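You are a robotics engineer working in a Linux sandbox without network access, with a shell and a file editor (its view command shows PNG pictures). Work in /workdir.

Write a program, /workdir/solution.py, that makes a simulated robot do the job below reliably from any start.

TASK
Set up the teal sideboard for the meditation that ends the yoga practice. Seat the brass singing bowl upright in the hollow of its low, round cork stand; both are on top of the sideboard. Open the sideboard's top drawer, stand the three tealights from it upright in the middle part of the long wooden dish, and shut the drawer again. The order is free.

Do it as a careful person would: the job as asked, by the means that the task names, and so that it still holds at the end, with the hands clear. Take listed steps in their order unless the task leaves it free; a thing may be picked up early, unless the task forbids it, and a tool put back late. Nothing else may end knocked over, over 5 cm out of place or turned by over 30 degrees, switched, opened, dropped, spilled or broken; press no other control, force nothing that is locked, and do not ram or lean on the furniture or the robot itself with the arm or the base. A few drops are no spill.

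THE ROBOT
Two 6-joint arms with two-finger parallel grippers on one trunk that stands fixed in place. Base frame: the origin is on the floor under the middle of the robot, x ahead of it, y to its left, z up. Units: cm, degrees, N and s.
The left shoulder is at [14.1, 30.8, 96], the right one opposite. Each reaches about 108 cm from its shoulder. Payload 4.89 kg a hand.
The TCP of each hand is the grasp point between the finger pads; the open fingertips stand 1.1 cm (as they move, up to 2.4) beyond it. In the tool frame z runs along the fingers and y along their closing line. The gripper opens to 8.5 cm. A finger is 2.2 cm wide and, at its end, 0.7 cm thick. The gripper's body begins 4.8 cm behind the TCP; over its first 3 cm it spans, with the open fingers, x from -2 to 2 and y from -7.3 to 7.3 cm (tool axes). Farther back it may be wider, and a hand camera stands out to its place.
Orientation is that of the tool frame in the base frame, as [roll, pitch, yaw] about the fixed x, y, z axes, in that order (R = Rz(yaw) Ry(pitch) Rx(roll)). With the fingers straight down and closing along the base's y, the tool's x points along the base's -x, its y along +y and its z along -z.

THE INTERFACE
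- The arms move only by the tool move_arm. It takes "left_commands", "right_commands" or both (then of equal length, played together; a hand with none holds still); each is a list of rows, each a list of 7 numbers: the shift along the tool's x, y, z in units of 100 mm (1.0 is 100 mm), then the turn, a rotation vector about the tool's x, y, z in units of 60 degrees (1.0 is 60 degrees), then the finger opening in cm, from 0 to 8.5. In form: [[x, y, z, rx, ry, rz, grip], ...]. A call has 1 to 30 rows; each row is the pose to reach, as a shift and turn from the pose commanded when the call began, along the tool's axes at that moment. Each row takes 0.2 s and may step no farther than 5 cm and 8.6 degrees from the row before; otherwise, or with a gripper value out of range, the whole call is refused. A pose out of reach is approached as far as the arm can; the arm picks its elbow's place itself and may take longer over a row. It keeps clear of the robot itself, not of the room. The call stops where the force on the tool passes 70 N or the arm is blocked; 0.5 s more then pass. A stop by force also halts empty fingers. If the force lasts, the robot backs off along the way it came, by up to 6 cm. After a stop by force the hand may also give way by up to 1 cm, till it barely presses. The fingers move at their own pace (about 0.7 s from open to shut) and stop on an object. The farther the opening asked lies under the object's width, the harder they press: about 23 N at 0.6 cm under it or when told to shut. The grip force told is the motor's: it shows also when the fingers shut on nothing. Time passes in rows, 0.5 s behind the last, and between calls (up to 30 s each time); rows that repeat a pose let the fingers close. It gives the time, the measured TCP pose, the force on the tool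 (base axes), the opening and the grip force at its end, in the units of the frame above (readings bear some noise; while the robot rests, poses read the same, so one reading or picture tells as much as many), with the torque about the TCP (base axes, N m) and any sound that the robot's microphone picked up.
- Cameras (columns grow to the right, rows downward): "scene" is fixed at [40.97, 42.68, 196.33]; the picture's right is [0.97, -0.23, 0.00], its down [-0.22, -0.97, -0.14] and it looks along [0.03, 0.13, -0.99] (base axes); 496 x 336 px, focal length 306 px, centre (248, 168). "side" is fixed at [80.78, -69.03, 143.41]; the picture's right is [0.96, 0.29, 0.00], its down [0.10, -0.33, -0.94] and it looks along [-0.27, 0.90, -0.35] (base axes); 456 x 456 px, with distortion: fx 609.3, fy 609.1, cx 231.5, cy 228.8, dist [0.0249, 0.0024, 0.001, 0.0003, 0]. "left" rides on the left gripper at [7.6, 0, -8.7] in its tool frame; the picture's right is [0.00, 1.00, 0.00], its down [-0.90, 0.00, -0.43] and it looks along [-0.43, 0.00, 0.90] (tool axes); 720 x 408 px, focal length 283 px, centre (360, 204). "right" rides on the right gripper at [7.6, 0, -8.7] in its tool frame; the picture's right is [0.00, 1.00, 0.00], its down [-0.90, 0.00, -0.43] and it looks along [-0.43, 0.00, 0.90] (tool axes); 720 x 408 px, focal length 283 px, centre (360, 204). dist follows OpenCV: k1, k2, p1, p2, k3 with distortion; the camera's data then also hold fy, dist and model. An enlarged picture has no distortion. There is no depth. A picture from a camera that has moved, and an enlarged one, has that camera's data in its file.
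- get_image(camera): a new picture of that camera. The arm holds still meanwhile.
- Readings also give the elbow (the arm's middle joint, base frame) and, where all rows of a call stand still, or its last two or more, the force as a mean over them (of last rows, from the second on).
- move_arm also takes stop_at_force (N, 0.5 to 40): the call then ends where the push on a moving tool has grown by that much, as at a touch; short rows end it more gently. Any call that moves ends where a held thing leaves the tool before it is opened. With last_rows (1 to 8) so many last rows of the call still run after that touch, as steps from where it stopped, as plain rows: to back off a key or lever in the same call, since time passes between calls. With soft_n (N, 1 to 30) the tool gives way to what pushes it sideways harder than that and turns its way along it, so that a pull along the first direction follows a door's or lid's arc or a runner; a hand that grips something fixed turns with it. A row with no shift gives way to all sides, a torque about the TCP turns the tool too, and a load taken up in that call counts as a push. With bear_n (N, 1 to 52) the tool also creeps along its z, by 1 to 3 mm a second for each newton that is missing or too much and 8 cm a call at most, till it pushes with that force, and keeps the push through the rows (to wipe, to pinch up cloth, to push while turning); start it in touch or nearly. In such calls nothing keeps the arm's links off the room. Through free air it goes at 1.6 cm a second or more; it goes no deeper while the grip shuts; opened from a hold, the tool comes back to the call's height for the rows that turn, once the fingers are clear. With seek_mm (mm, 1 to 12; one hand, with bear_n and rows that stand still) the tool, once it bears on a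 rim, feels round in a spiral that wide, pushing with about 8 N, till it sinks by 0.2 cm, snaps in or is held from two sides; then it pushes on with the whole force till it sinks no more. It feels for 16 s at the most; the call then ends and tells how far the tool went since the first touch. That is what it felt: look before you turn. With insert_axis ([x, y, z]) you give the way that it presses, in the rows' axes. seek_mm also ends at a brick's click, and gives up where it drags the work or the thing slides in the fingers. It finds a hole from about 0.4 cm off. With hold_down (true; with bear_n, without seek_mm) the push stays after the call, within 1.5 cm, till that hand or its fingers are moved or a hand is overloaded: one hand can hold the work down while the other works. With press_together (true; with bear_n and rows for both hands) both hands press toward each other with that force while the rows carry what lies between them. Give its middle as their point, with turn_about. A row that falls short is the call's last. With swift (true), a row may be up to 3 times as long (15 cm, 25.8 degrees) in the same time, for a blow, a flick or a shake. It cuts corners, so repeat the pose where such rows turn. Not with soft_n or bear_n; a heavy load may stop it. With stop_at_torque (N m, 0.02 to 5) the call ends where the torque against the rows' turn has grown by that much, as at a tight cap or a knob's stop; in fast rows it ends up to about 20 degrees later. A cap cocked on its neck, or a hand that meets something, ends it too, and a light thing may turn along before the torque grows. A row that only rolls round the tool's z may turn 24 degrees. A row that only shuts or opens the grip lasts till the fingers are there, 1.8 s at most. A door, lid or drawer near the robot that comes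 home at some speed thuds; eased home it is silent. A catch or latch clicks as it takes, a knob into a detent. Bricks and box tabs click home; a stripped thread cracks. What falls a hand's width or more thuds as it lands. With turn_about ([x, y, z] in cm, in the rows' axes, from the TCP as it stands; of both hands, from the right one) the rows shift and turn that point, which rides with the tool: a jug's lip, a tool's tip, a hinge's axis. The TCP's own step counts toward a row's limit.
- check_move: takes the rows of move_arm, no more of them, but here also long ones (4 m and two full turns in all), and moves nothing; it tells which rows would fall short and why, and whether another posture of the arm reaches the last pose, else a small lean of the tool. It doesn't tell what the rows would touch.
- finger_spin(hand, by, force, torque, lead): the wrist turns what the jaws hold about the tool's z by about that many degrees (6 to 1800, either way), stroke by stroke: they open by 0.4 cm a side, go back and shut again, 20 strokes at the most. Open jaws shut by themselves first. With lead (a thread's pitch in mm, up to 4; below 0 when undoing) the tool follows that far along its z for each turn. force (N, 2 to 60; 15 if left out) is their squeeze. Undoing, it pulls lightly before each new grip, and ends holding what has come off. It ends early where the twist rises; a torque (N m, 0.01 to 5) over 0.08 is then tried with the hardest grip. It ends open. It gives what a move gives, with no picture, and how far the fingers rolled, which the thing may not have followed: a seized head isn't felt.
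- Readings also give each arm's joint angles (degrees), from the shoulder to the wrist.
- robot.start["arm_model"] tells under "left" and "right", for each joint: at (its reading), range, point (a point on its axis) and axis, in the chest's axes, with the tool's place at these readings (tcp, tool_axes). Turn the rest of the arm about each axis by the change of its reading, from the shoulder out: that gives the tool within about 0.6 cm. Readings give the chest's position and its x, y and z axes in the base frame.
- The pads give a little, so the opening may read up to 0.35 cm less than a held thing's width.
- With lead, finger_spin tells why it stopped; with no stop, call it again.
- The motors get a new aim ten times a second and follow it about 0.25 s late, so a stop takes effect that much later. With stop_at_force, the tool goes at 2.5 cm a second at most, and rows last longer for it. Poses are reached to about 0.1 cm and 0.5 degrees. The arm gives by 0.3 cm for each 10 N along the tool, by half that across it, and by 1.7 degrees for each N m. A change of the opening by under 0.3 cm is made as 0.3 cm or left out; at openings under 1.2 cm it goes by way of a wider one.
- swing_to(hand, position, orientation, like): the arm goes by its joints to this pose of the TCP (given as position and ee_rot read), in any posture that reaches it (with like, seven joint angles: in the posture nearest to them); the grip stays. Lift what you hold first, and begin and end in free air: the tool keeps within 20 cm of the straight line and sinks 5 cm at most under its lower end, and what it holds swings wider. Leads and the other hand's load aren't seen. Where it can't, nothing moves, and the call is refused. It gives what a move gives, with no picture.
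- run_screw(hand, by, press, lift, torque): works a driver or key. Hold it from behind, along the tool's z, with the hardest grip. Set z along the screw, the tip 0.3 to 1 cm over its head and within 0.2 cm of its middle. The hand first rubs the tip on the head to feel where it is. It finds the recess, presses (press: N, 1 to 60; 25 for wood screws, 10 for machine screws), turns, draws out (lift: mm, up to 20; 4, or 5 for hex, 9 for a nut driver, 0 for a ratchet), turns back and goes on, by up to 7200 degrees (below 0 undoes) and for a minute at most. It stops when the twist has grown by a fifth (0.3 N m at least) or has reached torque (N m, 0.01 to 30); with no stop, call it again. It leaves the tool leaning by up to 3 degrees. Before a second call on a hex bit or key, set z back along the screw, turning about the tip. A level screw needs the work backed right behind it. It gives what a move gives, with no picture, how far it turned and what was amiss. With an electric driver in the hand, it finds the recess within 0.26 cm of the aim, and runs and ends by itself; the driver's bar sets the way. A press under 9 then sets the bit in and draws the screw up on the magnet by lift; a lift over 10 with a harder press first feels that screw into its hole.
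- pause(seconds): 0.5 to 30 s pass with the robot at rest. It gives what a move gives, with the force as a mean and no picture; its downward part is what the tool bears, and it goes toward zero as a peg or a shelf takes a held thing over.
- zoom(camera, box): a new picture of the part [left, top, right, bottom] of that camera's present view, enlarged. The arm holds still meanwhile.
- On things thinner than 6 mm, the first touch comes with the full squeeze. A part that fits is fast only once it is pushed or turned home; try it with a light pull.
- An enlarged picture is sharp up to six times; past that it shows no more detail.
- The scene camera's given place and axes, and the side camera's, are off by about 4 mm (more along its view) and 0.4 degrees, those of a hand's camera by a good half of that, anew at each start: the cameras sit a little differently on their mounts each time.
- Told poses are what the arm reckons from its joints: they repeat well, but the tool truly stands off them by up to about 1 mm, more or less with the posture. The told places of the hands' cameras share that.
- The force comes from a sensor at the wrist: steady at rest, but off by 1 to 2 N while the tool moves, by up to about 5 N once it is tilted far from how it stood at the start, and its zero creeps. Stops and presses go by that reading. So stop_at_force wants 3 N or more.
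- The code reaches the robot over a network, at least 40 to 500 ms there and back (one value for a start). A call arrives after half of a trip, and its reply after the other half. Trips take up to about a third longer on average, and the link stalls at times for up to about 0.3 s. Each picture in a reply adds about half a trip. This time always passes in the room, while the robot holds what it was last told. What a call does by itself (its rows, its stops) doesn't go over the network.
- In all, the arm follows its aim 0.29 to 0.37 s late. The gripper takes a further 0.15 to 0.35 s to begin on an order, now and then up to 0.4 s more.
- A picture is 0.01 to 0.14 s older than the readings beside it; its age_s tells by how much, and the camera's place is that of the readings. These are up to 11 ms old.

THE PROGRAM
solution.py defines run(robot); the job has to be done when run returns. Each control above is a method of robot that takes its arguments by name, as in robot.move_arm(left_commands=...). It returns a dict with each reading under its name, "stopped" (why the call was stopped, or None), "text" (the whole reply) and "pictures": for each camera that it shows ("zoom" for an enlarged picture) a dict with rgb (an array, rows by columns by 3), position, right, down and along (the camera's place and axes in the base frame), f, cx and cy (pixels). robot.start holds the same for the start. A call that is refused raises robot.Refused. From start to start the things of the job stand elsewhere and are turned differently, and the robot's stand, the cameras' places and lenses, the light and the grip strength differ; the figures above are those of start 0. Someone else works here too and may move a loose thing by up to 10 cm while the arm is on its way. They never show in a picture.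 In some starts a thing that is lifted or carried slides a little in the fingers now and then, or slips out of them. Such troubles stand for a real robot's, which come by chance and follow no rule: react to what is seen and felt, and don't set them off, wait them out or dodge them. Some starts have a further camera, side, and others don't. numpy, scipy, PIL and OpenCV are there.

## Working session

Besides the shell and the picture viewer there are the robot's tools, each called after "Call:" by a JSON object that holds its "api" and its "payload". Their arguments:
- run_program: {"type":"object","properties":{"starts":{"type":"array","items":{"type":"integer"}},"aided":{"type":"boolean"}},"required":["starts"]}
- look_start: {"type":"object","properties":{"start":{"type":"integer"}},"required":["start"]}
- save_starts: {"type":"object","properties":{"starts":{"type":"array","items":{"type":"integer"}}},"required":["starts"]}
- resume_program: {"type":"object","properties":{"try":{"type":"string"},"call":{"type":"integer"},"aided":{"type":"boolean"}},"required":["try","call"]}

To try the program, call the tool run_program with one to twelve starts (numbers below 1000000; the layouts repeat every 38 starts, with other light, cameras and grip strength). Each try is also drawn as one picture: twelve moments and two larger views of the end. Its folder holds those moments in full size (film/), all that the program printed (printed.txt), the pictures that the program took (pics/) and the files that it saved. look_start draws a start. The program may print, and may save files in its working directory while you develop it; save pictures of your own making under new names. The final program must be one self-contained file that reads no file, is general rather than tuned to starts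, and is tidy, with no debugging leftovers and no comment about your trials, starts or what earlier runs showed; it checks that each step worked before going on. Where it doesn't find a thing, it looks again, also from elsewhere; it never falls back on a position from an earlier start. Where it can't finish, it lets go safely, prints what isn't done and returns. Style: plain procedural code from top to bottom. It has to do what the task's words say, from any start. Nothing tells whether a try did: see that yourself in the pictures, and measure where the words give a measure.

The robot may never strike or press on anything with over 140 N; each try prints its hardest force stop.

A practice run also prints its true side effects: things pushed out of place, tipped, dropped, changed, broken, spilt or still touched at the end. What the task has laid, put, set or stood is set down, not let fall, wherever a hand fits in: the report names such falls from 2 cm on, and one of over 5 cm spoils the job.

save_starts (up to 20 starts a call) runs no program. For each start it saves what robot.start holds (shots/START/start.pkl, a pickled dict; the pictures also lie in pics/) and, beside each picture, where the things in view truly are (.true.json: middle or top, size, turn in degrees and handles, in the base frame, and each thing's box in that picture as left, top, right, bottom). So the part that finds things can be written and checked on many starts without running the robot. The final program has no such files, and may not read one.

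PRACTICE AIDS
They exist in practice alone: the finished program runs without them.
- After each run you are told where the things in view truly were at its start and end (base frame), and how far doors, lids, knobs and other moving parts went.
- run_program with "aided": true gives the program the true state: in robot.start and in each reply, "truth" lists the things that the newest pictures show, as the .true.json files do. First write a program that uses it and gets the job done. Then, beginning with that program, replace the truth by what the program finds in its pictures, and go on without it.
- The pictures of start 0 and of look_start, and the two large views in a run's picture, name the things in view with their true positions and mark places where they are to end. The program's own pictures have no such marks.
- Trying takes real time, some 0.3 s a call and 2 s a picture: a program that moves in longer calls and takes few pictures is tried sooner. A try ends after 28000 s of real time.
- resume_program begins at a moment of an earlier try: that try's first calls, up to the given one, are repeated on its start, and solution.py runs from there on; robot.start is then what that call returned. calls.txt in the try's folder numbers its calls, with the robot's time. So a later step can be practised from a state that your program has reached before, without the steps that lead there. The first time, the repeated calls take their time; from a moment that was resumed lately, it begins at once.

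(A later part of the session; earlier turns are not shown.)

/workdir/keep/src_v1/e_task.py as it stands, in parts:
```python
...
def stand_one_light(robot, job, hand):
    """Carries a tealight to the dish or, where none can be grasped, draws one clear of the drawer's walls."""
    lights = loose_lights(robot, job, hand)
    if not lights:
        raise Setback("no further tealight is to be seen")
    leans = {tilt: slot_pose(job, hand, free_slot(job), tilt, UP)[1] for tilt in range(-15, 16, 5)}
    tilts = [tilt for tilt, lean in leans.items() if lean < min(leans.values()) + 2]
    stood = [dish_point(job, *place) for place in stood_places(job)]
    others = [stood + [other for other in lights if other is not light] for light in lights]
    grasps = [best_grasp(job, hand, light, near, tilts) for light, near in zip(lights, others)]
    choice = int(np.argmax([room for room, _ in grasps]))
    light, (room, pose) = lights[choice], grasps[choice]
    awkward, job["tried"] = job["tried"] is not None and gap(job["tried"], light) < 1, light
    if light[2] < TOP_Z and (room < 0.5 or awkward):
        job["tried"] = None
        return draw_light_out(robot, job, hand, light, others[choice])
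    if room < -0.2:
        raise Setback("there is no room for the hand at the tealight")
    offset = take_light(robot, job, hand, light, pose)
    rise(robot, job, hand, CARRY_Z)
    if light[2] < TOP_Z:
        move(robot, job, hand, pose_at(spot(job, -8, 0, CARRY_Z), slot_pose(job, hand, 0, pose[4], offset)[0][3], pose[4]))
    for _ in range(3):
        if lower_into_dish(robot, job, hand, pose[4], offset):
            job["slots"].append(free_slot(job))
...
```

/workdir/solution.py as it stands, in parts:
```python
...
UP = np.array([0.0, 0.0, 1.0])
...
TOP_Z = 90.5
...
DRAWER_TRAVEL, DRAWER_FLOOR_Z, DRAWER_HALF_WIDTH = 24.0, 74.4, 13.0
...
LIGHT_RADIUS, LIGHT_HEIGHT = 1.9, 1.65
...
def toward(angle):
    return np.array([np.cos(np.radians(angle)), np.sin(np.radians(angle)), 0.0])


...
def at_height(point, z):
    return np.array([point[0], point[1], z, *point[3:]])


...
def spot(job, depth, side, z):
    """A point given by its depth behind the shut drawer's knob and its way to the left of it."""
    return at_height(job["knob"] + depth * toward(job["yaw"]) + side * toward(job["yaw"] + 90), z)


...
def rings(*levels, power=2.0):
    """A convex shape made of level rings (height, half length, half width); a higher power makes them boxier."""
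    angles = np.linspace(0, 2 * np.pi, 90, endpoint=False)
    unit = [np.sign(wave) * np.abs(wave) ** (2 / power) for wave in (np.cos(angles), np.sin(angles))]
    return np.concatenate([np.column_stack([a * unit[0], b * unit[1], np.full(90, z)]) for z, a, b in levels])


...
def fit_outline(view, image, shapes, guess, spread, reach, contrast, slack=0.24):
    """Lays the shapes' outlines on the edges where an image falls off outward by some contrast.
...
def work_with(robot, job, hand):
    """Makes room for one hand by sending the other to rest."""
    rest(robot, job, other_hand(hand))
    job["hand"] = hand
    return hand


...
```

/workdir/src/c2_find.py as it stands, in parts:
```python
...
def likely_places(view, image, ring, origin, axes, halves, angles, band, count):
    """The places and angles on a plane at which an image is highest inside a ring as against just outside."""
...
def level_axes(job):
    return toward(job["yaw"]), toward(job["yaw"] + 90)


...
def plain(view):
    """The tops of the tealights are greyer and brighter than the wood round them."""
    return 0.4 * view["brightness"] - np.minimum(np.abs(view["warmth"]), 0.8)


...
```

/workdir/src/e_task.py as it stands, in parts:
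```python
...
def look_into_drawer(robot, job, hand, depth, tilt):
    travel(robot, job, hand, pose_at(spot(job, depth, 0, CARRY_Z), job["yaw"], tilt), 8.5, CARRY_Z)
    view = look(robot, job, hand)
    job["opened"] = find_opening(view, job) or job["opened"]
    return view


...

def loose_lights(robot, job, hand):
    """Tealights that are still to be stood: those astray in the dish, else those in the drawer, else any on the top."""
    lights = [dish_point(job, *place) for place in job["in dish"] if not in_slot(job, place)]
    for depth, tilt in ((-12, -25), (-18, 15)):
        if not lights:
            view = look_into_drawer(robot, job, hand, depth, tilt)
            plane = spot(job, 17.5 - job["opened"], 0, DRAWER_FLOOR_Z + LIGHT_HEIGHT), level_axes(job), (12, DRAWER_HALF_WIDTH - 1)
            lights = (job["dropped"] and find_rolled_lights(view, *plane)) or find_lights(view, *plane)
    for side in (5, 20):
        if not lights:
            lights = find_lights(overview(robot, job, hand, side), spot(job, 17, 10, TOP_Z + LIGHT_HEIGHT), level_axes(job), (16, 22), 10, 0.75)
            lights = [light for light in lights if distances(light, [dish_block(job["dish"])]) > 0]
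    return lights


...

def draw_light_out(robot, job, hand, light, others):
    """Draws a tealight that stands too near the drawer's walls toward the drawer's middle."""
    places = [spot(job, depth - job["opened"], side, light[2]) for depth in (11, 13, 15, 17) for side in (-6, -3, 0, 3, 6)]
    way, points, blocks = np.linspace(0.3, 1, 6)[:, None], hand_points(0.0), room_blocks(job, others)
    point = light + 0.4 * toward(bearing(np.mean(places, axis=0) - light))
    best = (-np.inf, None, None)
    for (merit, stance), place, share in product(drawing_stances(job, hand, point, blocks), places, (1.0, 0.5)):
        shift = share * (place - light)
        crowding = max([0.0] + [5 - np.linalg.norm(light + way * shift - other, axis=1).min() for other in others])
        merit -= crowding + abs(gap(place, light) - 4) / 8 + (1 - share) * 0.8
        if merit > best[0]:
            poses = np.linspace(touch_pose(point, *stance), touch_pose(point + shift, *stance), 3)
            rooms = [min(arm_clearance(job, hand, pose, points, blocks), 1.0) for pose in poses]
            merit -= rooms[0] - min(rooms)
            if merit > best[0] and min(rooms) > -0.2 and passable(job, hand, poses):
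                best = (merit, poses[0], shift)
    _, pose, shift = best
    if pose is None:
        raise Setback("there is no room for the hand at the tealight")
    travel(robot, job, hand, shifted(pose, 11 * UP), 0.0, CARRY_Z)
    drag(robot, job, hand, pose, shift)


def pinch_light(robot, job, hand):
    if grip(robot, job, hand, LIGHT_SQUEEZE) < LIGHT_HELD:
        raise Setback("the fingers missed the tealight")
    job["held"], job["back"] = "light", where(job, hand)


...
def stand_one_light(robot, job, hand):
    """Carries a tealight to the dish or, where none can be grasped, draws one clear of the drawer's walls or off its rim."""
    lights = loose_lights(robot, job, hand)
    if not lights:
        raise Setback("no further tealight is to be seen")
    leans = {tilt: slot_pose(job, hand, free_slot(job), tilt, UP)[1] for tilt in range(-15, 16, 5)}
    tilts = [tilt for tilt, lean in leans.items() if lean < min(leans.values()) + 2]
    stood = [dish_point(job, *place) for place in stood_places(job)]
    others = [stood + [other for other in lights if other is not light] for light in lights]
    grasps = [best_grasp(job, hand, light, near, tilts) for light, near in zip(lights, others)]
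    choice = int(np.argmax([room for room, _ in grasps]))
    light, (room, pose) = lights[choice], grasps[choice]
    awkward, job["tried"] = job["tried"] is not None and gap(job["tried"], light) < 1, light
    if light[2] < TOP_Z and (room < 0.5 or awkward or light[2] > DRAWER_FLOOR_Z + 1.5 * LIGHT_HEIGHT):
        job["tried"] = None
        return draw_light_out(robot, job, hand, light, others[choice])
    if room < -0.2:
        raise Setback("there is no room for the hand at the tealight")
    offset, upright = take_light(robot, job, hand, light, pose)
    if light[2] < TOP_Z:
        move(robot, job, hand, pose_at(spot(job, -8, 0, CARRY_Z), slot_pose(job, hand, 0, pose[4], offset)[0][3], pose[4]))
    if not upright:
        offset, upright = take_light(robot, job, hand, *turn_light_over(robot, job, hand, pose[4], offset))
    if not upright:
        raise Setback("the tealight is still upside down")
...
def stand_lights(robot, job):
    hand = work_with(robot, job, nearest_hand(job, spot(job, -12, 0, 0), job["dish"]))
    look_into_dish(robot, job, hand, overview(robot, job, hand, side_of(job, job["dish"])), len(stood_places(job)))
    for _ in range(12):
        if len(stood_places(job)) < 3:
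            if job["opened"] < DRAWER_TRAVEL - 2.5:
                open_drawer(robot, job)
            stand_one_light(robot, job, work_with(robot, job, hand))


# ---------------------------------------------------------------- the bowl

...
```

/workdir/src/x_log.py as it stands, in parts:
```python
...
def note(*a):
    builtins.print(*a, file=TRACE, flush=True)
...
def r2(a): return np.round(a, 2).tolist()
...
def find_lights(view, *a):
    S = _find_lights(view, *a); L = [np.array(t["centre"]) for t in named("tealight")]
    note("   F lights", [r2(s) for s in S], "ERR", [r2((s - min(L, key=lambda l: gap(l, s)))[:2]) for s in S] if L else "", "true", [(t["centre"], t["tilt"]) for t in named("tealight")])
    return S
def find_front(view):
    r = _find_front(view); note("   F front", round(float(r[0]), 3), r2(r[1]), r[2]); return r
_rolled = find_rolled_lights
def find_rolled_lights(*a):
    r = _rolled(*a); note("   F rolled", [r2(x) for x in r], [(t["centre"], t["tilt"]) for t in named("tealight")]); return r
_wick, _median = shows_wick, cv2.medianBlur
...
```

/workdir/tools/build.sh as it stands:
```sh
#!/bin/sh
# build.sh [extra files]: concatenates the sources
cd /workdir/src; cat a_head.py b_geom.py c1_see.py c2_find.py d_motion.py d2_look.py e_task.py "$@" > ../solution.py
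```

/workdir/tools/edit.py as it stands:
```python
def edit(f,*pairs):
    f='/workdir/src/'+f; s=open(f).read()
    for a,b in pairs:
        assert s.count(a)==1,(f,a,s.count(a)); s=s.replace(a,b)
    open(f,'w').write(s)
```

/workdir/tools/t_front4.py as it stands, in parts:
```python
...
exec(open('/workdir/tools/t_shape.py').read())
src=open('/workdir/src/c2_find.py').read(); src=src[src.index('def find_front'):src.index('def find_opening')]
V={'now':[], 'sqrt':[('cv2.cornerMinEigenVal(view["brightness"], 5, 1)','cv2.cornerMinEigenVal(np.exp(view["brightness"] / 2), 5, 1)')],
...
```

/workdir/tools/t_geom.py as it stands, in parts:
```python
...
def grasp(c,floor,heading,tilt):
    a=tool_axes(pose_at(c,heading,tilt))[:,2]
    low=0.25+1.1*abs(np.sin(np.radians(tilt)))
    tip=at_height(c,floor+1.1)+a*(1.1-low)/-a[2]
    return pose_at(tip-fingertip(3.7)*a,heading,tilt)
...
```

```bash
cd /workdir && grep -h WICK runs/038*/trace.txt | awk '{print $2,$3,$4}' | sort -k2 -n | tr '\n' ';'; echo; for r in 120 122 123 124 125 126 127 128; do echo == $r $(grep -c "F rolled \[\[" runs/038_start$r/trace.txt) $(grep -E "F lights" runs/038_start$r/trace.txt | tail -1 | sed 's/.*true//'); done; grep -n -m1 -B16 "did not come down" runs/038_start123/trace.txt | cut -c1-200;  grep -n -m1 -B6 "no room" runs/038_start124/trace.txt | cut -c1-200; grep -n -m1 -B12 "did not come down" runs/038_start126/trace.txt | cut -c1-200
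```

```text
False 0.007 180;False 0.01 180;False 0.012 180;False 0.018 180;False 0.021 180;False 0.021 180;False 0.023 180;False 0.034 180;False 0.036 180;True 0.181 0;True 0.212 0;True 0.222 0;True 0.235 0;True 0.264 2;True 0.274 0;True 0.294 0;True 0.335 0;True 0.344 0;True 0.384 0;True 0.396 0;True 0.413 0;True 0.431 2;True 0.438 2;True 0.443 0;True 0.483 0;True 0.601 0;True 0.611 0;True 0.676 0;True 0.713 0;True 0.72 0;True 0.834 0;True 0.852 0;True 0.852 0;True 0.927 0;True 0.928 0;True 1.086 2;True 1.151 0;True 1.193 0;True 1.202 2;True 1.229 0;True 1.268 0;True 1.345 0;True 1.349 0;True 1.358 0;True 1.377 0;True 1.396 0;True 1.4 0;True 1.415 0;True 1.444 0;True 1.538 0;True 1.598 0;
== 120 0 [([73.2, -5.5, 92.1], 0), ([73.1, 6.5, 92.1], 0), ([73.3, 0.5, 92.1], 0)]
== 122 1 [([73.2, -10.3, 92.1], 0), ([73.1, 1.7, 92.1], 0), ([73.1, -4.1, 92.1], 0)]
== 123 9 [([73.3, -3.7, 76.5], 61), ([73.1, 1.4, 92.1], 0)]
== 124 0 [([83.1, 1.5, 92.1], 0), ([83.1, -10.5, 92.1], 0), ([94.0, -12.0, 75.3], 180)]
== 125 0 [([73.1, -10.3, 92.1], 0), ([73.1, 1.6, 92.1], 0), ([73.1, -4.1, 92.1], 0)]
== 126 1 [([83.2, 1.6, 92.1], 0), ([83.1, -10.5, 92.1], 0), ([83.2, -4.5, 92.1], 0)]
== 127 0 [([69.6, -0.4, 92.2], 1), ([70.2, -12.4, 92.2], 1), ([70.0, -6.4, 92.2], 1)]
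== 128 10 [([73.3, 6.5, 92.1], 0), ([73.1, -5.5, 92.1], 0), ([73.2, 0.5, 92.1], 0)]
152-111 t 307.4 r 2 [50.5, -14.2, 100.0, -4.3, -15.0, 0.1] uv (-8.64, 0.76) F [-0.6, -0.7, 0.5] w 4.75 {} 
153-112 t 309.4 r 5 [50.53, -14.2, 102.0, -4.3, -15.0, 0.1] uv (-8.61, 0.76) F [-0.2, -0.5, -0.1] w 4.75 {} 
154-113 t 311.2 r 4 [50.51, -14.2, 104.04, -4.3, -15.0, 0.1] uv (-8.63, 0.76) F [-0.9, -0.2, 0.1] w 4.75 {} 
155-114 t 314.6 r 11 [59.23, -4.7, 129.95, -0.1, 18.0, 0.1] uv (0.09, 10.26) F [0.6, -0.4, 0.4] w 8.51 {} 
156-115 look overview/stand_lights
157-   F dish [72.86, -4.47, 95.55, -89.74, 0.0, 0.0] ERR [-0.03, -0.34, 0.26]
158-   F lights [[73.0, 1.45, 92.95]] ERR [[-0.1, 0.05]] true [([49.5, -3.7, 76.5], 61), ([73.1, 1.4, 92.1], 0)]
159-116 t 317.6 r 5 [55.16, -4.69, 129.97, -0.1, 18.1, 0.2] uv (-3.98, 10.27) F [1.0, -0.4, 0.3] w 8.51 {} 
160-117 t 321.3 r 12 [47.02, -15.01, 100.03, 0.0, -25.1, -0.0] uv (-12.12, -0.05) F [-0.9, 0.1, 0.4] w 8.51 {} 
161-118 look look_into_drawer/loose_lights
162-   F rolled [[49.56, -4.32, 78.2]] [([49.5, -3.7, 76.5], 61), ([42.5, -25.5, 75.3], 0)]
163-119 t 329.9 r 18 [49.56, -5.64, 100.01, -89.9, -44.9, 0.2] uv (-9.58, 9.32) F [-1.1, -1.9, 1.4] w 0.0 {} 
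164-120 t 332.3 r 7 [49.56, -5.64, 91.61, -89.8, -44.9, 0.2] uv (-9.58, 9.32) F [-0.9, -1.3, 1.7] w 0.0 {} 
165-121 t 334.1 r 4 [49.57, -5.65, 91.63, -90.3, -45.1, -0.5] uv (-9.57, 9.31) F [-0.6, -1.4, 1.2] w 0.0 {} 
166-122 t 339.3 r 21 [49.55, -5.64, 81.71, -89.8, -44.9, 0.1] uv (-9.59, 9.32) F [-0.5, -1.1, 1.8] w 0.0 {'stop_at_force': 4} 
167-123 t 342.7 r 12 [49.57, -5.63, 80.1, -89.8, -44.9, 0.1] uv (-9.57, 9.33) F [-0.7, -1.4, 1.9] w 0.0 {'stop_at_force': 3.5} 
168:## Setback: the fingertips did not come down on the thing to be drawn.
231-   F lights [[83.03, -10.62, 92.95], [83.08, 1.36, 92.95]] ERR [[-0.07, -0.12], [-0.02, -0.14]] true [([83.1, 1.5, 92.1], 0), ([83.1, -10.5, 92.1], 0), ([70.0, -12.0, 75.3], 180)]
232-179 t 420.4 r 5 [65.09, -4.53, 130.02, 0.3, 18.2, -0.1] uv (-4.04, 10.55) F [0.3, 0.3, 0.0] w 8.53 {} 
233-180 t 423.6 r 12 [57.07, -15.01, 99.96, -0.0, -25.4, 0.2] uv (-12.06, 0.07) F [0.2, 0.9, -0.7] w 8.53 {} 
234-181 look look_into_drawer/loose_lights
235-   F rolled [] [([70.0, -12.0, 75.3], 180)]
236-   F lights [[69.66, -12.32, 76.05]] ERR [[-0.34, -0.32]] true [([70.0, -12.0, 75.3], 180)]
237:## Setback: there is no room for the hand at the tealight.
202-160 look stand_one_light/stand_lights
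203-   F dish [83.21, -4.51, 95.55, -90.14, 0.0, 0.0] ERR [0.01, 0.01, -0.14]
204-   F lights [[83.15, -10.53, 92.95], [83.21, 1.59, 92.95]] ERR [[0.05, -0.03], [0.01, -0.01]] true [([83.2, 1.6, 92.1], 0), ([83.1, -10.5, 92.1], 0), ([66.3, -10.6, 76.4], 90)]
205-161 t 428.8 r 10 [57.46, -15.1, 100.05, 0.5, -24.9, -0.0] uv (-11.96, -0.16) F [1.2, 0.5, 0.3] w 8.51 {} 
206-162 look look_into_drawer/loose_lights
207-   F rolled [] [([83.1, -10.5, 92.1], 0), ([66.3, -10.6, 76.4], 90)]
208-   F lights [[66.64, -10.69, 76.05]] ERR [[0.34, -0.09]] true [([83.1, -10.5, 92.1], 0), ([66.3, -10.6, 76.4], 90)]
209-163 t 440.2 r 24 [65.91, -10.43, 99.95, 130.2, -35.1, -14.7] uv (-3.5, 4.49) F [0.0, -0.3, 0.4] w 0.0 {} 
210-164 t 442.9 r 8 [66.02, -10.43, 89.73, 130.2, -35.1, -14.7] uv (-3.39, 4.49) F [0.2, 0.0, 0.8] w 0.0 {} 
211-165 t 444.8 r 4 [66.0, -10.45, 89.73, 129.7, -34.9, -15.5] uv (-3.41, 4.47) F [0.2, 0.1, 0.8] w 0.0 {} 
212-166 t 450.1 r 22 [65.97, -10.47, 80.83, 130.5, -35.0, -14.8] uv (-3.44, 4.45) F [0.1, 0.2, 1.8] w 0.0 {'stop_at_force': 4} stopped in row 22 (right hand): the force on the tool changed by as much 
213-167 t 451.8 r 20 [65.96, -10.45, 80.83, 130.6, -35.0, -14.8] uv (-3.45, 4.47) F [0.4, 0.1, 1.8] w 0.0 {'stop_at_force': 3.5} stopped in row 3 (right hand): the force on the tool changed by as much
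214:## Setback: the fingertips did not come down on the thing to be drawn.
```

```bash
cd /workdir && grep -E "F rolled \[\[|FORCED|WICK" runs/038_start128/trace.txt | cut -c1-150; grep -E "F rolled \[\[" -A12 runs/038_start128/trace.txt | sed -n 29,58p | cut -c1-170
```

```text
   WICK True 0.235 0
## FORCED DROP light 2 3 [68.05, -1.86, 103.26]
   WICK False 0.012 180
   WICK True 0.438 2
   WICK True 1.345 0
## FORCED DROP light 0 12 [43.17, -6.74, 99.96]
   F rolled [[46.63, -3.29, 78.2]] [([46.8, -3.2, 76.4], 90), ([44.5, -20.4, 75.3], 0)]
   F rolled [[47.74, -4.11, 78.2]] [([47.9, -4.1, 76.4], 90), ([44.5, -20.4, 75.3], 0)]
   F rolled [[47.67, -3.98, 78.2]] [([47.8, -4.0, 76.4], 90), ([44.5, -20.4, 75.3], 0)]
   F rolled [[48.73, -4.97, 78.2]] [([48.8, -4.9, 76.3], 90), ([44.5, -20.4, 75.3], 0)]
   F rolled [[49.71, -5.89, 78.2]] [([49.8, -5.8, 76.4], 90), ([44.5, -20.4, 75.3], 0)]
   F rolled [[49.76, -5.88, 78.2]] [([49.9, -5.9, 76.4], 90), ([44.5, -20.4, 75.3], 0)]
   F rolled [[49.78, -5.95, 78.2]] [([49.9, -5.9, 76.4], 90), ([44.5, -20.4, 75.3], 0)]
   F rolled [[50.11, -6.3, 78.2]] [([50.2, -6.2, 76.4], 90), ([44.5, -20.4, 75.3], 0)]
   F rolled [[50.61, -6.96, 78.2]] [([50.7, -6.9, 76.4], 90), ([44.5, -20.4, 75.3], 0)]
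   F rolled [[50.96, -7.66, 78.2]] [([51.1, -7.7, 76.4], 90), ([44.5, -20.4, 75.3], 0)]
   WICK True 1.538 0
   WICK True 0.396 0
## FORCED DROP light 0 9 [46.26, -16.7, 100.03]
   WICK True 0.443 0
153 t 373.7 r 22 [47.83, -4.82, 81.78, -79.8, -35.1, 0.1] uv (-11.34, 5.24) F [0.5, -1.0, -0.2] w 0.0 {'stop_at_force': 4} 
154 t 376.5 r 12 [47.82, -4.84, 80.77, -79.8, -35.1, 0.1] uv (-11.35, 5.22) F [0.3, -0.8, 0.4] w 0.0 {'stop_at_force': 3.5} stopped in row 11 (right hand): the force on t
155 t 378.0 r 4 [47.83, -4.84, 80.76, -79.8, -35.2, 0.1] uv (-11.34, 5.22) F [0.2, -0.8, 2.4] w 0.0 {} 
156 t 381.2 r 12 [50.39, -7.9, 80.6, -79.8, -35.1, 0.1] uv (-8.79, 2.16) F [0.2, -0.6, -0.6] w 0.0 {'stop_at_force': 12} 
157 t 383.1 r 6 [50.37, -7.91, 83.65, -79.8, -35.1, 0.1] uv (-8.81, 2.15) F [0.5, -1.1, -0.8] w 0.0 {} 
158 t 385.9 r 10 [50.44, -7.87, 99.99, -80.1, -35.2, -0.3] uv (-8.74, 2.19) F [0.3, -0.9, -1.2] w 0.0 {} 
159 t 389.8 r 16 [47.17, -10.12, 100.01, 0.0, -24.9, 0.3] uv (-12.01, -0.06) F [0.6, -0.8, 1.4] w 8.49 {} 
160 look look_into_drawer/loose_lights
   F rolled [[48.73, -4.97, 78.2]] [([48.8, -4.9, 76.3], 90), ([44.5, -20.4, 75.3], 0)]
161 t 398.5 r 20 [48.62, -5.79, 99.95, -110.0, -34.8, -0.2] uv (-10.56, 4.27) F [0.3, -0.5, -1.6] w 0.0 {} 
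162 t 400.7 r 7 [48.66, -5.78, 91.83, -109.6, -34.9, 0.4] uv (-10.52, 4.28) F [0.5, -0.4, -1.2] w 0.0 {} 
163 t 402.2 r 4 [48.57, -5.89, 91.84, -109.6, -34.9, 0.4] uv (-10.61, 4.17) F [0.6, -0.2, -1.0] w 0.0 {} 
164 t 407.3 r 22 [48.54, -5.78, 81.78, -110.4, -35.1, -0.3] uv (-10.64, 4.28) F [0.6, -0.3, -0.9] w 0.0 {'stop_at_force': 4} 
165 t 410.1 r 12 [48.55, -5.7, 80.74, -110.4, -35.1, -0.3] uv (-10.63, 4.36) F [0.3, -0.3, -0.4] w 0.0 {'stop_at_force': 3.5} stopped in row 11 (right hand): the force on
166 t 411.6 r 4 [48.55, -5.7, 80.74, -110.4, -35.2, -0.3] uv (-10.63, 4.36) F [0.0, -0.2, 1.6] w 0.0 {} 
167 t 414.8 r 12 [52.08, -7.86, 80.61, -110.4, -35.1, -0.3] uv (-7.1, 2.2) F [0.3, 0.0, -1.6] w 0.0 {'stop_at_force': 12} 
168 t 416.7 r 6 [52.06, -7.87, 83.57, -110.4, -35.1, -0.3] uv (-7.12, 2.19) F [0.4, -0.1, -1.8] w 0.0 {} 
169 t 419.5 r 10 [52.11, -7.87, 100.06, -110.4, -35.1, -0.3] uv (-7.07, 2.19) F [0.5, -0.7, -1.8] w 0.0 {} 
170 t 424.2 r 20 [47.14, -10.05, 99.99, 0.1, -25.1, 0.1] uv (-12.04, 0.01) F [0.6, -0.8, 1.8] w 8.52 {} 
171 look look_into_drawer/loose_lights
   F rolled [[49.71, -5.89, 78.2]] [([49.8, -5.8, 76.4], 90), ([44.5, -20.4, 75.3], 0)]
172 t 432.4 r 16 [49.8, -6.75, 100.04, -80.1, -35.1, 0.1] uv (-9.38, 3.31) F [0.4, -1.2, -0.6] w 0.0 {} 
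173 t 434.5 r 7 [49.74, -6.73, 91.77, -80.1, -35.1, 0.0] uv (-9.44, 3.33) F [0.7, -1.2, -0.2] w 0.0 {} 
174 t 436.1 r 4 [49.74, -6.83, 91.8, -79.6, -34.6, -0.1] uv (-9.44, 3.23) F [0.5, -0.7, -0.2] w 0.0 {} 
175 t 441.2 r 22 [49.76, -6.68, 81.8, -80.0, -35.0, -0.1] uv (-9.42, 3.38) F [0.9, -1.0, 0.1] w 0.0 {'stop_at_force': 4} 
176 t 444.0 r 12 [49.78, -6.71, 80.77, -80.0, -35.0, -0.2] uv (-9.4, 3.35) F [1.0, -1.1, 0.7] w 0.0 {'stop_at_force': 3.5} stopped in row 11 (right hand): the force on th
177 t 445.6 r 4 [49.79, -6.72, 80.76, -80.0, -35.0, -0.1] uv (-9.39, 3.34) F [0.5, -1.3, 2.7] w 0.0 {} 
178 t 448.7 r 12 [50.29, -10.87, 80.61, -80.0, -35.0, -0.1] uv (-8.89, -0.81) F [0.9, -0.6, -0.2] w 0.0 {'stop_at_force': 12} 
179 t 450.7 r 6 [50.23, -10.9, 83.6, -80.0, -35.0, -0.1] uv (-8.95, -0.84) F [0.7, -0.9, -0.9] w 0.0 {} 
180 t 453.5 r 10 [50.26, -10.93, 100.02, -80.0, -35.0, -0.1] uv (-8.92, -0.87) F [1.1, -1.1, -0.8] w 0.0 {} 
```

```bash
cd /workdir && python3 - <<'E'
import sys,re; sys.path.insert(0,'tools')
from edit import edit
s=open('src/c2_find.py').read()
a=s.index('def find_rolled_lights'); b=s.index('def find_front')
s=s[:a]+'''def find_rolled_light(view, floor, axes, halves):
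    """The highest point and the axis of a tealight that stands on its rim round a point on a floor; None if none does."""
    image, band = plain(view), rings((0, LIGHT_HEIGHT / 2, LIGHT_RADIUS), power=6)
    shape = rings(*[(end * LIGHT_HEIGHT / 2, LIGHT_RADIUS, LIGHT_RADIUS) for end in (-1, 1)])[:, ::-1]
    for place in likely_places(view, image, band, floor + 1.6 * LIGHT_RADIUS * UP, axes, halves, np.arange(0, 180, 15.0), 0.6, 3):
        state, shown, share = fit_outline(view, image, [shape], at_height(place, floor[2] + LIGHT_RADIUS), [1, 1, 0, 10, 0, 0], 7, 0.12)
        if shown * share > 0.77:
            return state[:3] + LIGHT_RADIUS * UP, toward(state[3])
    return None


'''+s[b:]
open('src/c2_find.py','w').write(s)
edit('e_task.py',
('''            plane = spot(job, 17.5 - job["opened"], 0, DRAWER_FLOOR_Z + LIGHT_HEIGHT), level_axes(job), (12, DRAWER_HALF_WIDTH - 1)
            lights = (job["dropped"] and find_rolled_lights(view, *plane)) or find_lights(view, *plane)
''','''            lights = find_lights(view, *drawer_plane(job, LIGHT_HEIGHT))
'''),
('''def loose_lights(''','''def drawer_plane(job, height):
    """The middle, the axes and the half sizes of a level plane at a height over the drawer's floor."""
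    return spot(job, 17.5 - job["opened"], 0, DRAWER_FLOOR_Z + height), level_axes(job), (12, DRAWER_HALF_WIDTH - 1)


def loose_lights('''),
('''    if light[2] < TOP_Z and (room < 0.5 or awkward or light[2] > DRAWER_FLOOR_Z + 1.5 * LIGHT_HEIGHT):
        job["tried"] = None
        return draw_light_out(robot, job, hand, light, others[choice])
''','''    if light[2] < TOP_Z and (room < 0.5 or awkward):
        job["tried"] = None
        return draw_light(robot, job, hand, light, others[choice], roomy_places(job, light[2]))
'''),
('''draws one clear of the drawer's walls or off its rim."""''','''draws one clear of the drawer's walls."""'''),
('''def draw_light_out(robot, job, hand, light, others):
    """Draws a tealight that stands too near the drawer's walls toward the drawer's middle."""
    places = [spot(job, depth - job["opened"], side, light[2]) for depth in (11, 13, 15, 17) for side in (-6, -3, 0, 3, 6)]
''','''def roomy_places(job, z):
    """Places in the open drawer at which the hand has room for a grasp."""
    return [spot(job, depth - job["opened"], side, z) for depth in (11, 13, 15, 17) for side in (-6, -3, 0, 3, 6)]


def draw_light(robot, job, hand, light, others, places):
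    """Draws a tealight over the drawer's floor toward the best of some places."""
'''),
('''def pinch_light(''','''def tip_rolled_light(robot, job, hand):
    """Tips a tealight that a fall has left on its rim in the drawer onto one of its faces. False where there is none."""
    rolled = find_rolled_light(look_into_drawer(robot, job, hand, -12, -25), *drawer_plane(job, 0))
    if rolled is None:
        return False
    light, axis = rolled
    inward = np.mean(roomy_places(job, light[2]), axis=0) - light
    draw_light(robot, job, hand, light, [], [light + np.copysign(4, inward @ axis) * axis])
    return True


def pinch_light('''),
('''            stand_one_light(robot, job, work_with(robot, job, hand))
''','''            work_with(robot, job, hand)
            if not (job["dropped"] and tip_rolled_light(robot, job, hand)):
                stand_one_light(robot, job, hand)
'''))
edit('x_log.py',('''_rolled = find_rolled_lights
def find_rolled_lights(*a):
    r = _rolled(*a); note("   F rolled", [r2(x) for x in r],''','''_rolled = find_rolled_light
def find_rolled_light(*a):
    r = _rolled(*a); note("   F rolled", [r2(x) for x in r or []],'''))
E
tools/build.sh x_log.py x_drop2.py; python3 -c "import ast;ast.parse(open('solution.py').read())"
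```

```text
(no output)
```

Call:
{"api": "run_program", "payload": {"starts": [128,122,129,130,131,145], "aided": true}}

```text
start 128: the program ran to its end; ended at 484 s after 221 calls; force stops 0; side effects: none; picture: runs/039_start128/film.png
truly, at the start (base frame, cm): singing bowl middle [84.7, 31.4, 94.7], turned -83.0 degrees; bowl ring top [90.5, 13.2, 91.3], turned -119.0 degrees; top drawer of the sideboard middle [73.1, -10.0, 78.3], slid to 0.0 (shut 0.0, open 24.0); long dish top [73.2, 0.5, 91.3], turned -90.0 degrees; lace runner middle [64.8, -12.3, 90.5], its own corners [[60.4, 41.9, 90.6], [59.9, -66.0, 90.6], [68.4, -66.5, 90.6], [68.8, 41.5, 90.6]], 100% lying open; candle glass middle [76.2, -24.2, 98.0], turned -90.0 degrees; pale blue candle middle [76.2, -24.2, 96.6], turned -90.0 degrees; round white shell middle [72.0, -34.8, 99.9], turned -165.0 degrees; long wooden dish middle [73.2, 0.5, 93.0], turned -90.0 degrees; small wooden plinth middle [72.5, -34.2, 93.6], turned -100.0 degrees; ink flower tile middle [76.6, 49.5, 98.7], turned -122.0 degrees; sailboat picture in the dark frame middle [88.5, -42.0, 107.8], turned -97.0 degrees
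truly, at the end (base frame, cm): singing bowl middle [84.7, 31.4, 94.7], turned -83.0 degrees; bowl ring top [90.5, 13.2, 91.3], turned -119.0 degrees; top drawer of the sideboard middle [73.1, -10.0, 78.3], slid to -0.0 (shut 0.0, open 24.0); tealight middle [73.2, 0.4, 92.1], turned 28.0 degrees; long dish top [73.2, 0.5, 91.3], turned -90.0 degrees; tealight middle [73.0, 6.5, 92.1], turned -11.0 degrees; tealight middle [73.3, -5.4, 92.1], turned 66.0 degrees; white conch shell middle [72.7, -55.3, 96.8], turned -145.0 degrees; ink flower tile middle [76.6, 49.5, 98.7], turned -122.0 degrees; cork lid middle [87.5, 51.0, 126.6], turned -90.0 degrees; carved stopper middle [85.0, 80.0, 102.1], turned -90.0 degrees
truly, parts that move: top drawer of the sideboard slides from 0 (shut) to 240 (open) mm: 0 at the start, 0 to 240 on the way, -0 at the end; second drawer of the sideboard slides from 0 (shut) to 240 (open) mm: 0 at the start, 0 to 0 on the way, 0 at the end; middle drawer of the sideboard slides from 0 (shut) to 240 (open) mm: 0 at the start, 0 to 0 on the way, 0 at the end; left glass door of the sideboard turns from 0 (shut) to 105 (open) degrees: 0 at the start, 0 to 0 on the way, 0 at the end; right glass door of the sideboard turns from 0 (shut) to 105 (open) degrees: 0 at the start, 0 to 0 on the way, 0 at the end
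Setback: dropped.
Setback: dropped.

start 122: the program ran to its end; ended at 890 s after 353 calls; force stops 0; side effects: tealight was dropped, not set down; tealight was dropped, not set down; tealight was dropped, not set down; picture: runs/039_start122/film.png
truly, at the start (base frame, cm): singing bowl middle [80.8, 25.8, 94.7], turned -175.0 degrees; bowl ring top [89.5, 7.2, 91.3], turned -39.0 degrees; top drawer of the sideboard middle [73.1, -15.0, 78.3], slid to 0.0 (shut 0.0, open 24.0); long dish top [73.2, -4.5, 91.3], turned -90.0 degrees; round white shell middle [72.0, -39.8, 99.9], turned -165.0 degrees; lace runner middle [64.8, -17.3, 90.5], its own corners [[60.4, 36.9, 90.6], [59.9, -71.0, 90.6], [68.4, -71.5, 90.6], [68.8, 36.5, 90.6]], 100% lying open; candle glass middle [76.2, -29.2, 98.0], turned -90.0 degrees; pale blue candle middle [76.2, -29.2, 96.6], turned -90.0 degrees; small wooden plinth middle [72.5, -39.2, 93.6], turned -100.0 degrees; sailboat picture in the dark frame middle [88.5, -47.0, 107.8], turned -97.0 degrees
truly, at the end (base frame, cm): singing bowl middle [80.8, 25.8, 94.7], turned -175.0 degrees; bowl ring top [89.5, 7.2, 91.3], turned -39.0 degrees; top drawer of the sideboard middle [73.1, -15.0, 78.3], slid to 0.0 (shut 0.0, open 24.0); tealight middle [73.2, 1.7, 92.1], turned 144.0 degrees; long dish top [73.2, -4.5, 91.3], turned -90.0 degrees; tealight middle [73.6, -10.5, 92.1], turned -92.0 degrees; tealight middle [73.2, -4.2, 92.1], turned -55.0 degrees; white conch shell middle [72.7, -60.3, 96.8], turned -145.0 degrees; carved stopper middle [85.0, 75.0, 102.1], turned -90.0 degrees; ink flower tile middle [76.6, 44.5, 98.7], turned -122.0 degrees; cork lid middle [87.5, 46.0, 126.6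], turned -90.0 degrees; round white shell middle [72.0, -39.8, 99.9], turned -165.0 degrees; blue speckled glass ball middle [87.5, 46.0, 133.9], turned -90.0 degrees
truly, parts that move: top drawer of the sideboard slides from 0 (shut) to 240 (open) mm: 0 at the start, 0 to 240 on the way, 0 at the end; second drawer of the sideboard slides from 0 (shut) to 240 (open) mm: 0 at the start, 0 to 0 on the way, 0 at the end; middle drawer of the sideboard slides from 0 (shut) to 240 (open) mm: 0 at the start, 0 to 0 on the way, 0 at the end; left glass door of the sideboard turns from 0 (shut) to 105 (open) degrees: 0 at the start, 0 to 0 on the way, 0 at the end; right glass door of the sideboard turns from 0 (shut) to 105 (open) degrees: 0 at the start, 0 to 0 on the way, 0 at the end
Setback: dropped.
Setback: dropped.
Setback: the fingertips did not come down on the thing to be drawn.
Setback: the fingertips did not come down on the thing to be drawn.
Setback: the fingertips did not come down on the thing to be drawn.
Setback: the fingertips did not come down on the thing to be drawn.
Setback: the fingertips did not come down on the thing to be drawn.
Setback: the fingertips did not come down on the thing to be drawn.
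Setback: dropped.

start 129: the program ran to its end; ended at 666 s after 256 calls; force stops 0; side effects: tealight was dropped, not set down; tealight was dropped, not set down; tealight was dropped, not set down; picture: runs/039_start129/film.png
truly, at the start (base frame, cm): singing bowl middle [84.0, 21.0, 94.7], turned -90.0 degrees; bowl ring top [93.1, 2.5, 91.3], turned -27.0 degrees; top drawer of the sideboard middle [78.1, -20.0, 78.3], slid to 0.0 (shut 0.0, open 24.0); long dish top [78.2, -9.5, 91.3], turned -90.0 degrees; lace runner middle [69.8, -22.3, 90.5], its own corners [[65.4, 31.9, 90.6], [64.9, -76.0, 90.6], [73.4, -76.5, 90.6], [73.8, 31.5, 90.6]], 100% lying open; round white shell middle [77.0, -44.8, 99.9], turned -165.0 degrees; candle glass middle [81.2, -34.2, 98.0], turned -90.0 degrees; pale blue candle middle [81.2, -34.2, 96.6], turned -90.0 degrees; long wooden dish middle [78.2, -9.5, 93.0], turned -90.0 degrees; small wooden plinth middle [77.5, -44.2, 93.6], turned -100.0 degrees
truly, at the end (base frame, cm): singing bowl middle [84.0, 21.0, 94.7], turned -90.0 degrees; bowl ring top [93.1, 2.5, 91.3], turned -27.0 degrees; top drawer of the sideboard middle [78.1, -20.0, 78.3], slid to -0.0 (shut 0.0, open 24.0); tealight middle [78.4, -15.4, 92.1], turned -81.0 degrees; long dish top [78.2, -9.5, 91.3], turned -90.0 degrees; tealight middle [78.2, -9.7, 92.1], turned -64.0 degrees; tealight middle [78.0, -3.5, 92.1], turned 11.0 degrees; white conch shell middle [77.7, -65.3, 96.8], turned -145.0 degrees; round white shell middle [77.0, -44.8, 99.9], turned -165.0 degrees
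truly, parts that move: top drawer of the sideboard slides from 0 (shut) to 240 (open) mm: 0 at the start, 0 to 240 on the way, -0 at the end; second drawer of the sideboard slides from 0 (shut) to 240 (open) mm: 0 at the start, 0 to 0 on the way, 0 at the end; middle drawer of the sideboard slides from 0 (shut) to 240 (open) mm: 0 at the start, 0 to 0 on the way, 0 at the end
Setback: dropped.
Setback: dropped.
Setback: dropped.

start 130: the program ran to its end; ended at 483 s after 209 calls; force stops 0; side effects: tealight was dropped, not set down; tealight was dropped, not set down; tealight was dropped, not set down; picture: runs/039_start130/film.png
truly, at the start (base frame, cm): singing bowl middle [86.6, 31.4, 94.7], turned 82.0 degrees; bowl ring top [90.8, 14.2, 91.3], turned -10.0 degrees; top drawer of the sideboard middle [73.1, -10.0, 78.3], slid to 0.0 (shut 0.0, open 24.0); long dish top [73.2, 0.5, 91.3], turned -90.0 degrees
truly, at the end (base frame, cm): singing bowl middle [86.6, 31.4, 94.7], turned 82.0 degrees; bowl ring top [90.8, 14.2, 91.3], turned -10.0 degrees; top drawer of the sideboard middle [73.1, -10.0, 78.3], slid to -0.0 (shut 0.0, open 24.0); tealight middle [73.1, 0.6, 92.1], turned 156.0 degrees; long dish top [73.2, 0.5, 91.3], turned -90.0 degrees; tealight middle [72.9, -5.5, 92.1], turned -94.0 degrees; tealight middle [73.1, 6.6, 92.1], turned -30.0 degrees; white conch shell middle [72.7, -55.3, 96.8], turned -145.0 degrees; ink flower tile middle [76.6, 49.5, 98.7], turned -122.0 degrees; cork lid middle [87.5, 51.0, 126.6], turned -90.0 degrees; blue speckled glass ball middle [87.5, 51.0, 133.9], turned -90.0 degrees; carved stopper middle [85.0, 80.0, 102.1], turned -90.0 degrees
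truly, parts that move: top drawer of the sideboard slides from 0 (shut) to 240 (open) mm: 0 at the start, 0 to 240 on the way, -0 at the end; second drawer of the sideboard slides from 0 (shut) to 240 (open) mm: 0 at the start, 0 to 0 on the way, 0 at the end; middle drawer of the sideboard slides from 0 (shut) to 240 (open) mm: 0 at the start, 0 to 0 on the way, 0 at the end; left glass door of the sideboard turns from 0 (shut) to 105 (open) degrees: 0 at the start, 0 to 0 on the way, 0 at the end
Setback: dropped.
Setback: dropped.
Setback: dropped.

start 131: the program ran to its end; ended at 737 s after 366 calls; force stops 0; side effects: none; picture: runs/039_start131/film.png
truly, at the start (base frame, cm): singing bowl middle [87.7, 30.8, 94.7], turned -90.0 degrees; bowl ring top [99.4, 15.4, 91.3], turned -88.0 degrees; top drawer of the sideboard middle [83.1, -10.0, 78.3], slid to 0.0 (shut 0.0, open 24.0); long dish top [83.2, 0.5, 91.3], turned -90.0 degrees; lace runner middle [74.8, -12.3, 90.5], its own corners [[70.4, 41.9, 90.6], [69.9, -66.0, 90.6], [78.4, -66.5, 90.6], [78.8, 41.5, 90.6]], 100% lying open; round white shell middle [82.0, -34.8, 99.9], turned -165.0 degrees; candle glass middle [86.2, -24.2, 98.0], turned -90.0 degrees; pale blue candle middle [86.2, -24.2, 96.6], turned -90.0 degrees; small wooden plinth middle [82.5, -34.2, 93.6], turned -100.0 degrees
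truly, at the end (base frame, cm): singing bowl middle [87.7, 30.8, 94.7], turned -90.0 degrees; bowl ring top [99.4, 15.4, 91.3], turned -88.0 degrees; top drawer of the sideboard middle [83.1, -10.0, 78.3], slid to -0.0 (shut 0.0, open 24.0); tealight middle [83.3, 6.5, 92.1], turned 147.0 degrees; long dish top [83.2, 0.5, 91.3], turned -90.0 degrees; tealight middle [72.1, -21.5, 91.4], turned -54.0 degrees; tealight middle [83.1, -5.5, 92.1], turned 155.0 degrees
truly, parts that move: top drawer of the sideboard slides from 0 (shut) to 240 (open) mm: 0 at the start, 0 to 240 on the way, -0 at the end; second drawer of the sideboard slides from 0 (shut) to 240 (open) mm: 0 at the start, 0 to 0 on the way, 0 at the end; middle drawer of the sideboard slides from 0 (shut) to 240 (open) mm: 0 at the start, 0 to 0 on the way, 0 at the end; left glass door of the sideboard turns from 0 (shut) to 105 (open) degrees: 0 at the start, 0 to 0 on the way, 0 at the end; right glass door of the sideboard turns from 0 (shut) to 105 (open) degrees: 0 at the start, 0 to 0 on the way, 0 at the end
Setback: dropped.
Setback: the tealight is not where it was.
Setback: dropped.
Setback: no further tealight is to be seen.
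Setback: no further tealight is to be seen.
Setback: the right arm does not reach.
Setback: no further tealight is to be seen.
Setback: no further tealight is to be seen.
Setback: no further tealight is to be seen.
Setback: no further tealight is to be seen.
Setback: no further tealight is to be seen.
Setback: no further tealight is to be seen.
Setback: no further tealight is to be seen.
Not done: only 2 of the 3 tealights stand in the dish's middle part.

start 145: the program ran to its end; ended at 1121 s after 475 calls; force stops 0; side effects: tealight tipped; tealight was dropped, not set down; tealight was dropped, not set down; tealight was dropped, not set down; picture: runs/039_start145/film.png
truly, at the start (base frame, cm): singing bowl middle [44.5, 81.3, 94.7], turned -45.0 degrees; bowl ring top [64.6, 75.9, 91.3], turned 96.0 degrees; top drawer of the sideboard middle [69.4, 48.2, 78.3], slid to 0.0 (shut 0.0, open 24.0); long dish top [62.0, 55.6, 91.3], turned -45.0 degrees; long wooden dish middle [62.0, 55.6, 93.0], turned -45.0 degrees; lace runner middle [65.1, 40.7, 90.5], its own corners [[23.6, 75.9, 90.6], [99.7, -0.8, 90.6], [106.0, 4.9, 90.6], [29.9, 81.5, 90.6]], 100% lying open
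truly, at the end (base frame, cm): singing bowl middle [44.5, 81.3, 94.7], turned -45.0 degrees; bowl ring top [64.6, 75.9, 91.3], turned 96.0 degrees; top drawer of the sideboard middle [69.4, 48.2, 78.3], slid to 0.0 (shut 0.0, open 24.0); tealight middle [57.7, 59.9, 92.1], turned 0.0 degrees; long dish top [62.0, 55.6, 91.3], turned -45.0 degrees; tealight middle [66.2, 51.3, 92.1], turned 35.0 degrees; tealight middle [71.5, 62.8, 76.4], turned 126.0 degrees; long wooden dish middle [62.0, 55.6, 93.0], turned -45.0 degrees
truly, parts that move: top drawer of the sideboard slides from 0 (shut) to 240 (open) mm: 0 at the start, 0 to 240 on the way, 0 at the end; second drawer of the sideboard slides from 0 (shut) to 240 (open) mm: 0 at the start, 0 to 0 on the way, 0 at the end; middle drawer of the sideboard slides from 0 (shut) to 240 (open) mm: 0 at the start, 0 to 0 on the way, 0 at the end; left glass door of the sideboard turns from 0 (shut) to 105 (open) degrees: 0 at the start, 0 to 0 on the way, 0 at the end; right glass door of the sideboard turns from 0 (shut) to 105 (open) degrees: 0 at the start, 0 to 0 on the way, 0 at the end
Setback: dropped.
Setback: dropped.
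Setback: dropped.
Setback: there is no room for the hand at the tealight.
Setback: no further tealight is to be seen.
Setback: no further tealight is to be seen.
Setback: no further tealight is to be seen.
Not done: only 2 of the 3 tealights stand in the dish's middle part.
```

```bash
cd /workdir; ls; wc -l src/*; cat tools/build.sh; ls runs | tail -20
```

```text
keep
old
pics
runs
shots
solution.py
src
start0
tools
trace.txt
view
   49 src/a_head.py
  214 src/b_geom.py
  128 src/c1_see.py
  162 src/c2_find.py
   63 src/d2_look.py
  136 src/d_motion.py
  594 src/e_task.py
   28 src/x_drop.py
   28 src/x_drop2.py
   10 src/x_flip.py
   70 src/x_log.py
    7 src/x_only_bowl.py
    3 src/x_p2.py
   15 src/x_probe.py
   36 src/x_truth.py
   15 src/x_zoom.py
 1558 total
#!/bin/sh
# build.sh [extra files]: concatenates the sources
cd /workdir/src; cat a_head.py b_geom.py c1_see.py c2_find.py d_motion.py d2_look.py e_task.py "$@" > ../solution.py
035_start118
035_start119
035_start120
035_start121
036_start120
037_start110
038_start120
038_start122
038_start123
038_start124
038_start125
038_start126
038_start127
038_start128
039_start122
039_start128
039_start129
039_start130
039_start131
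039_start145
```

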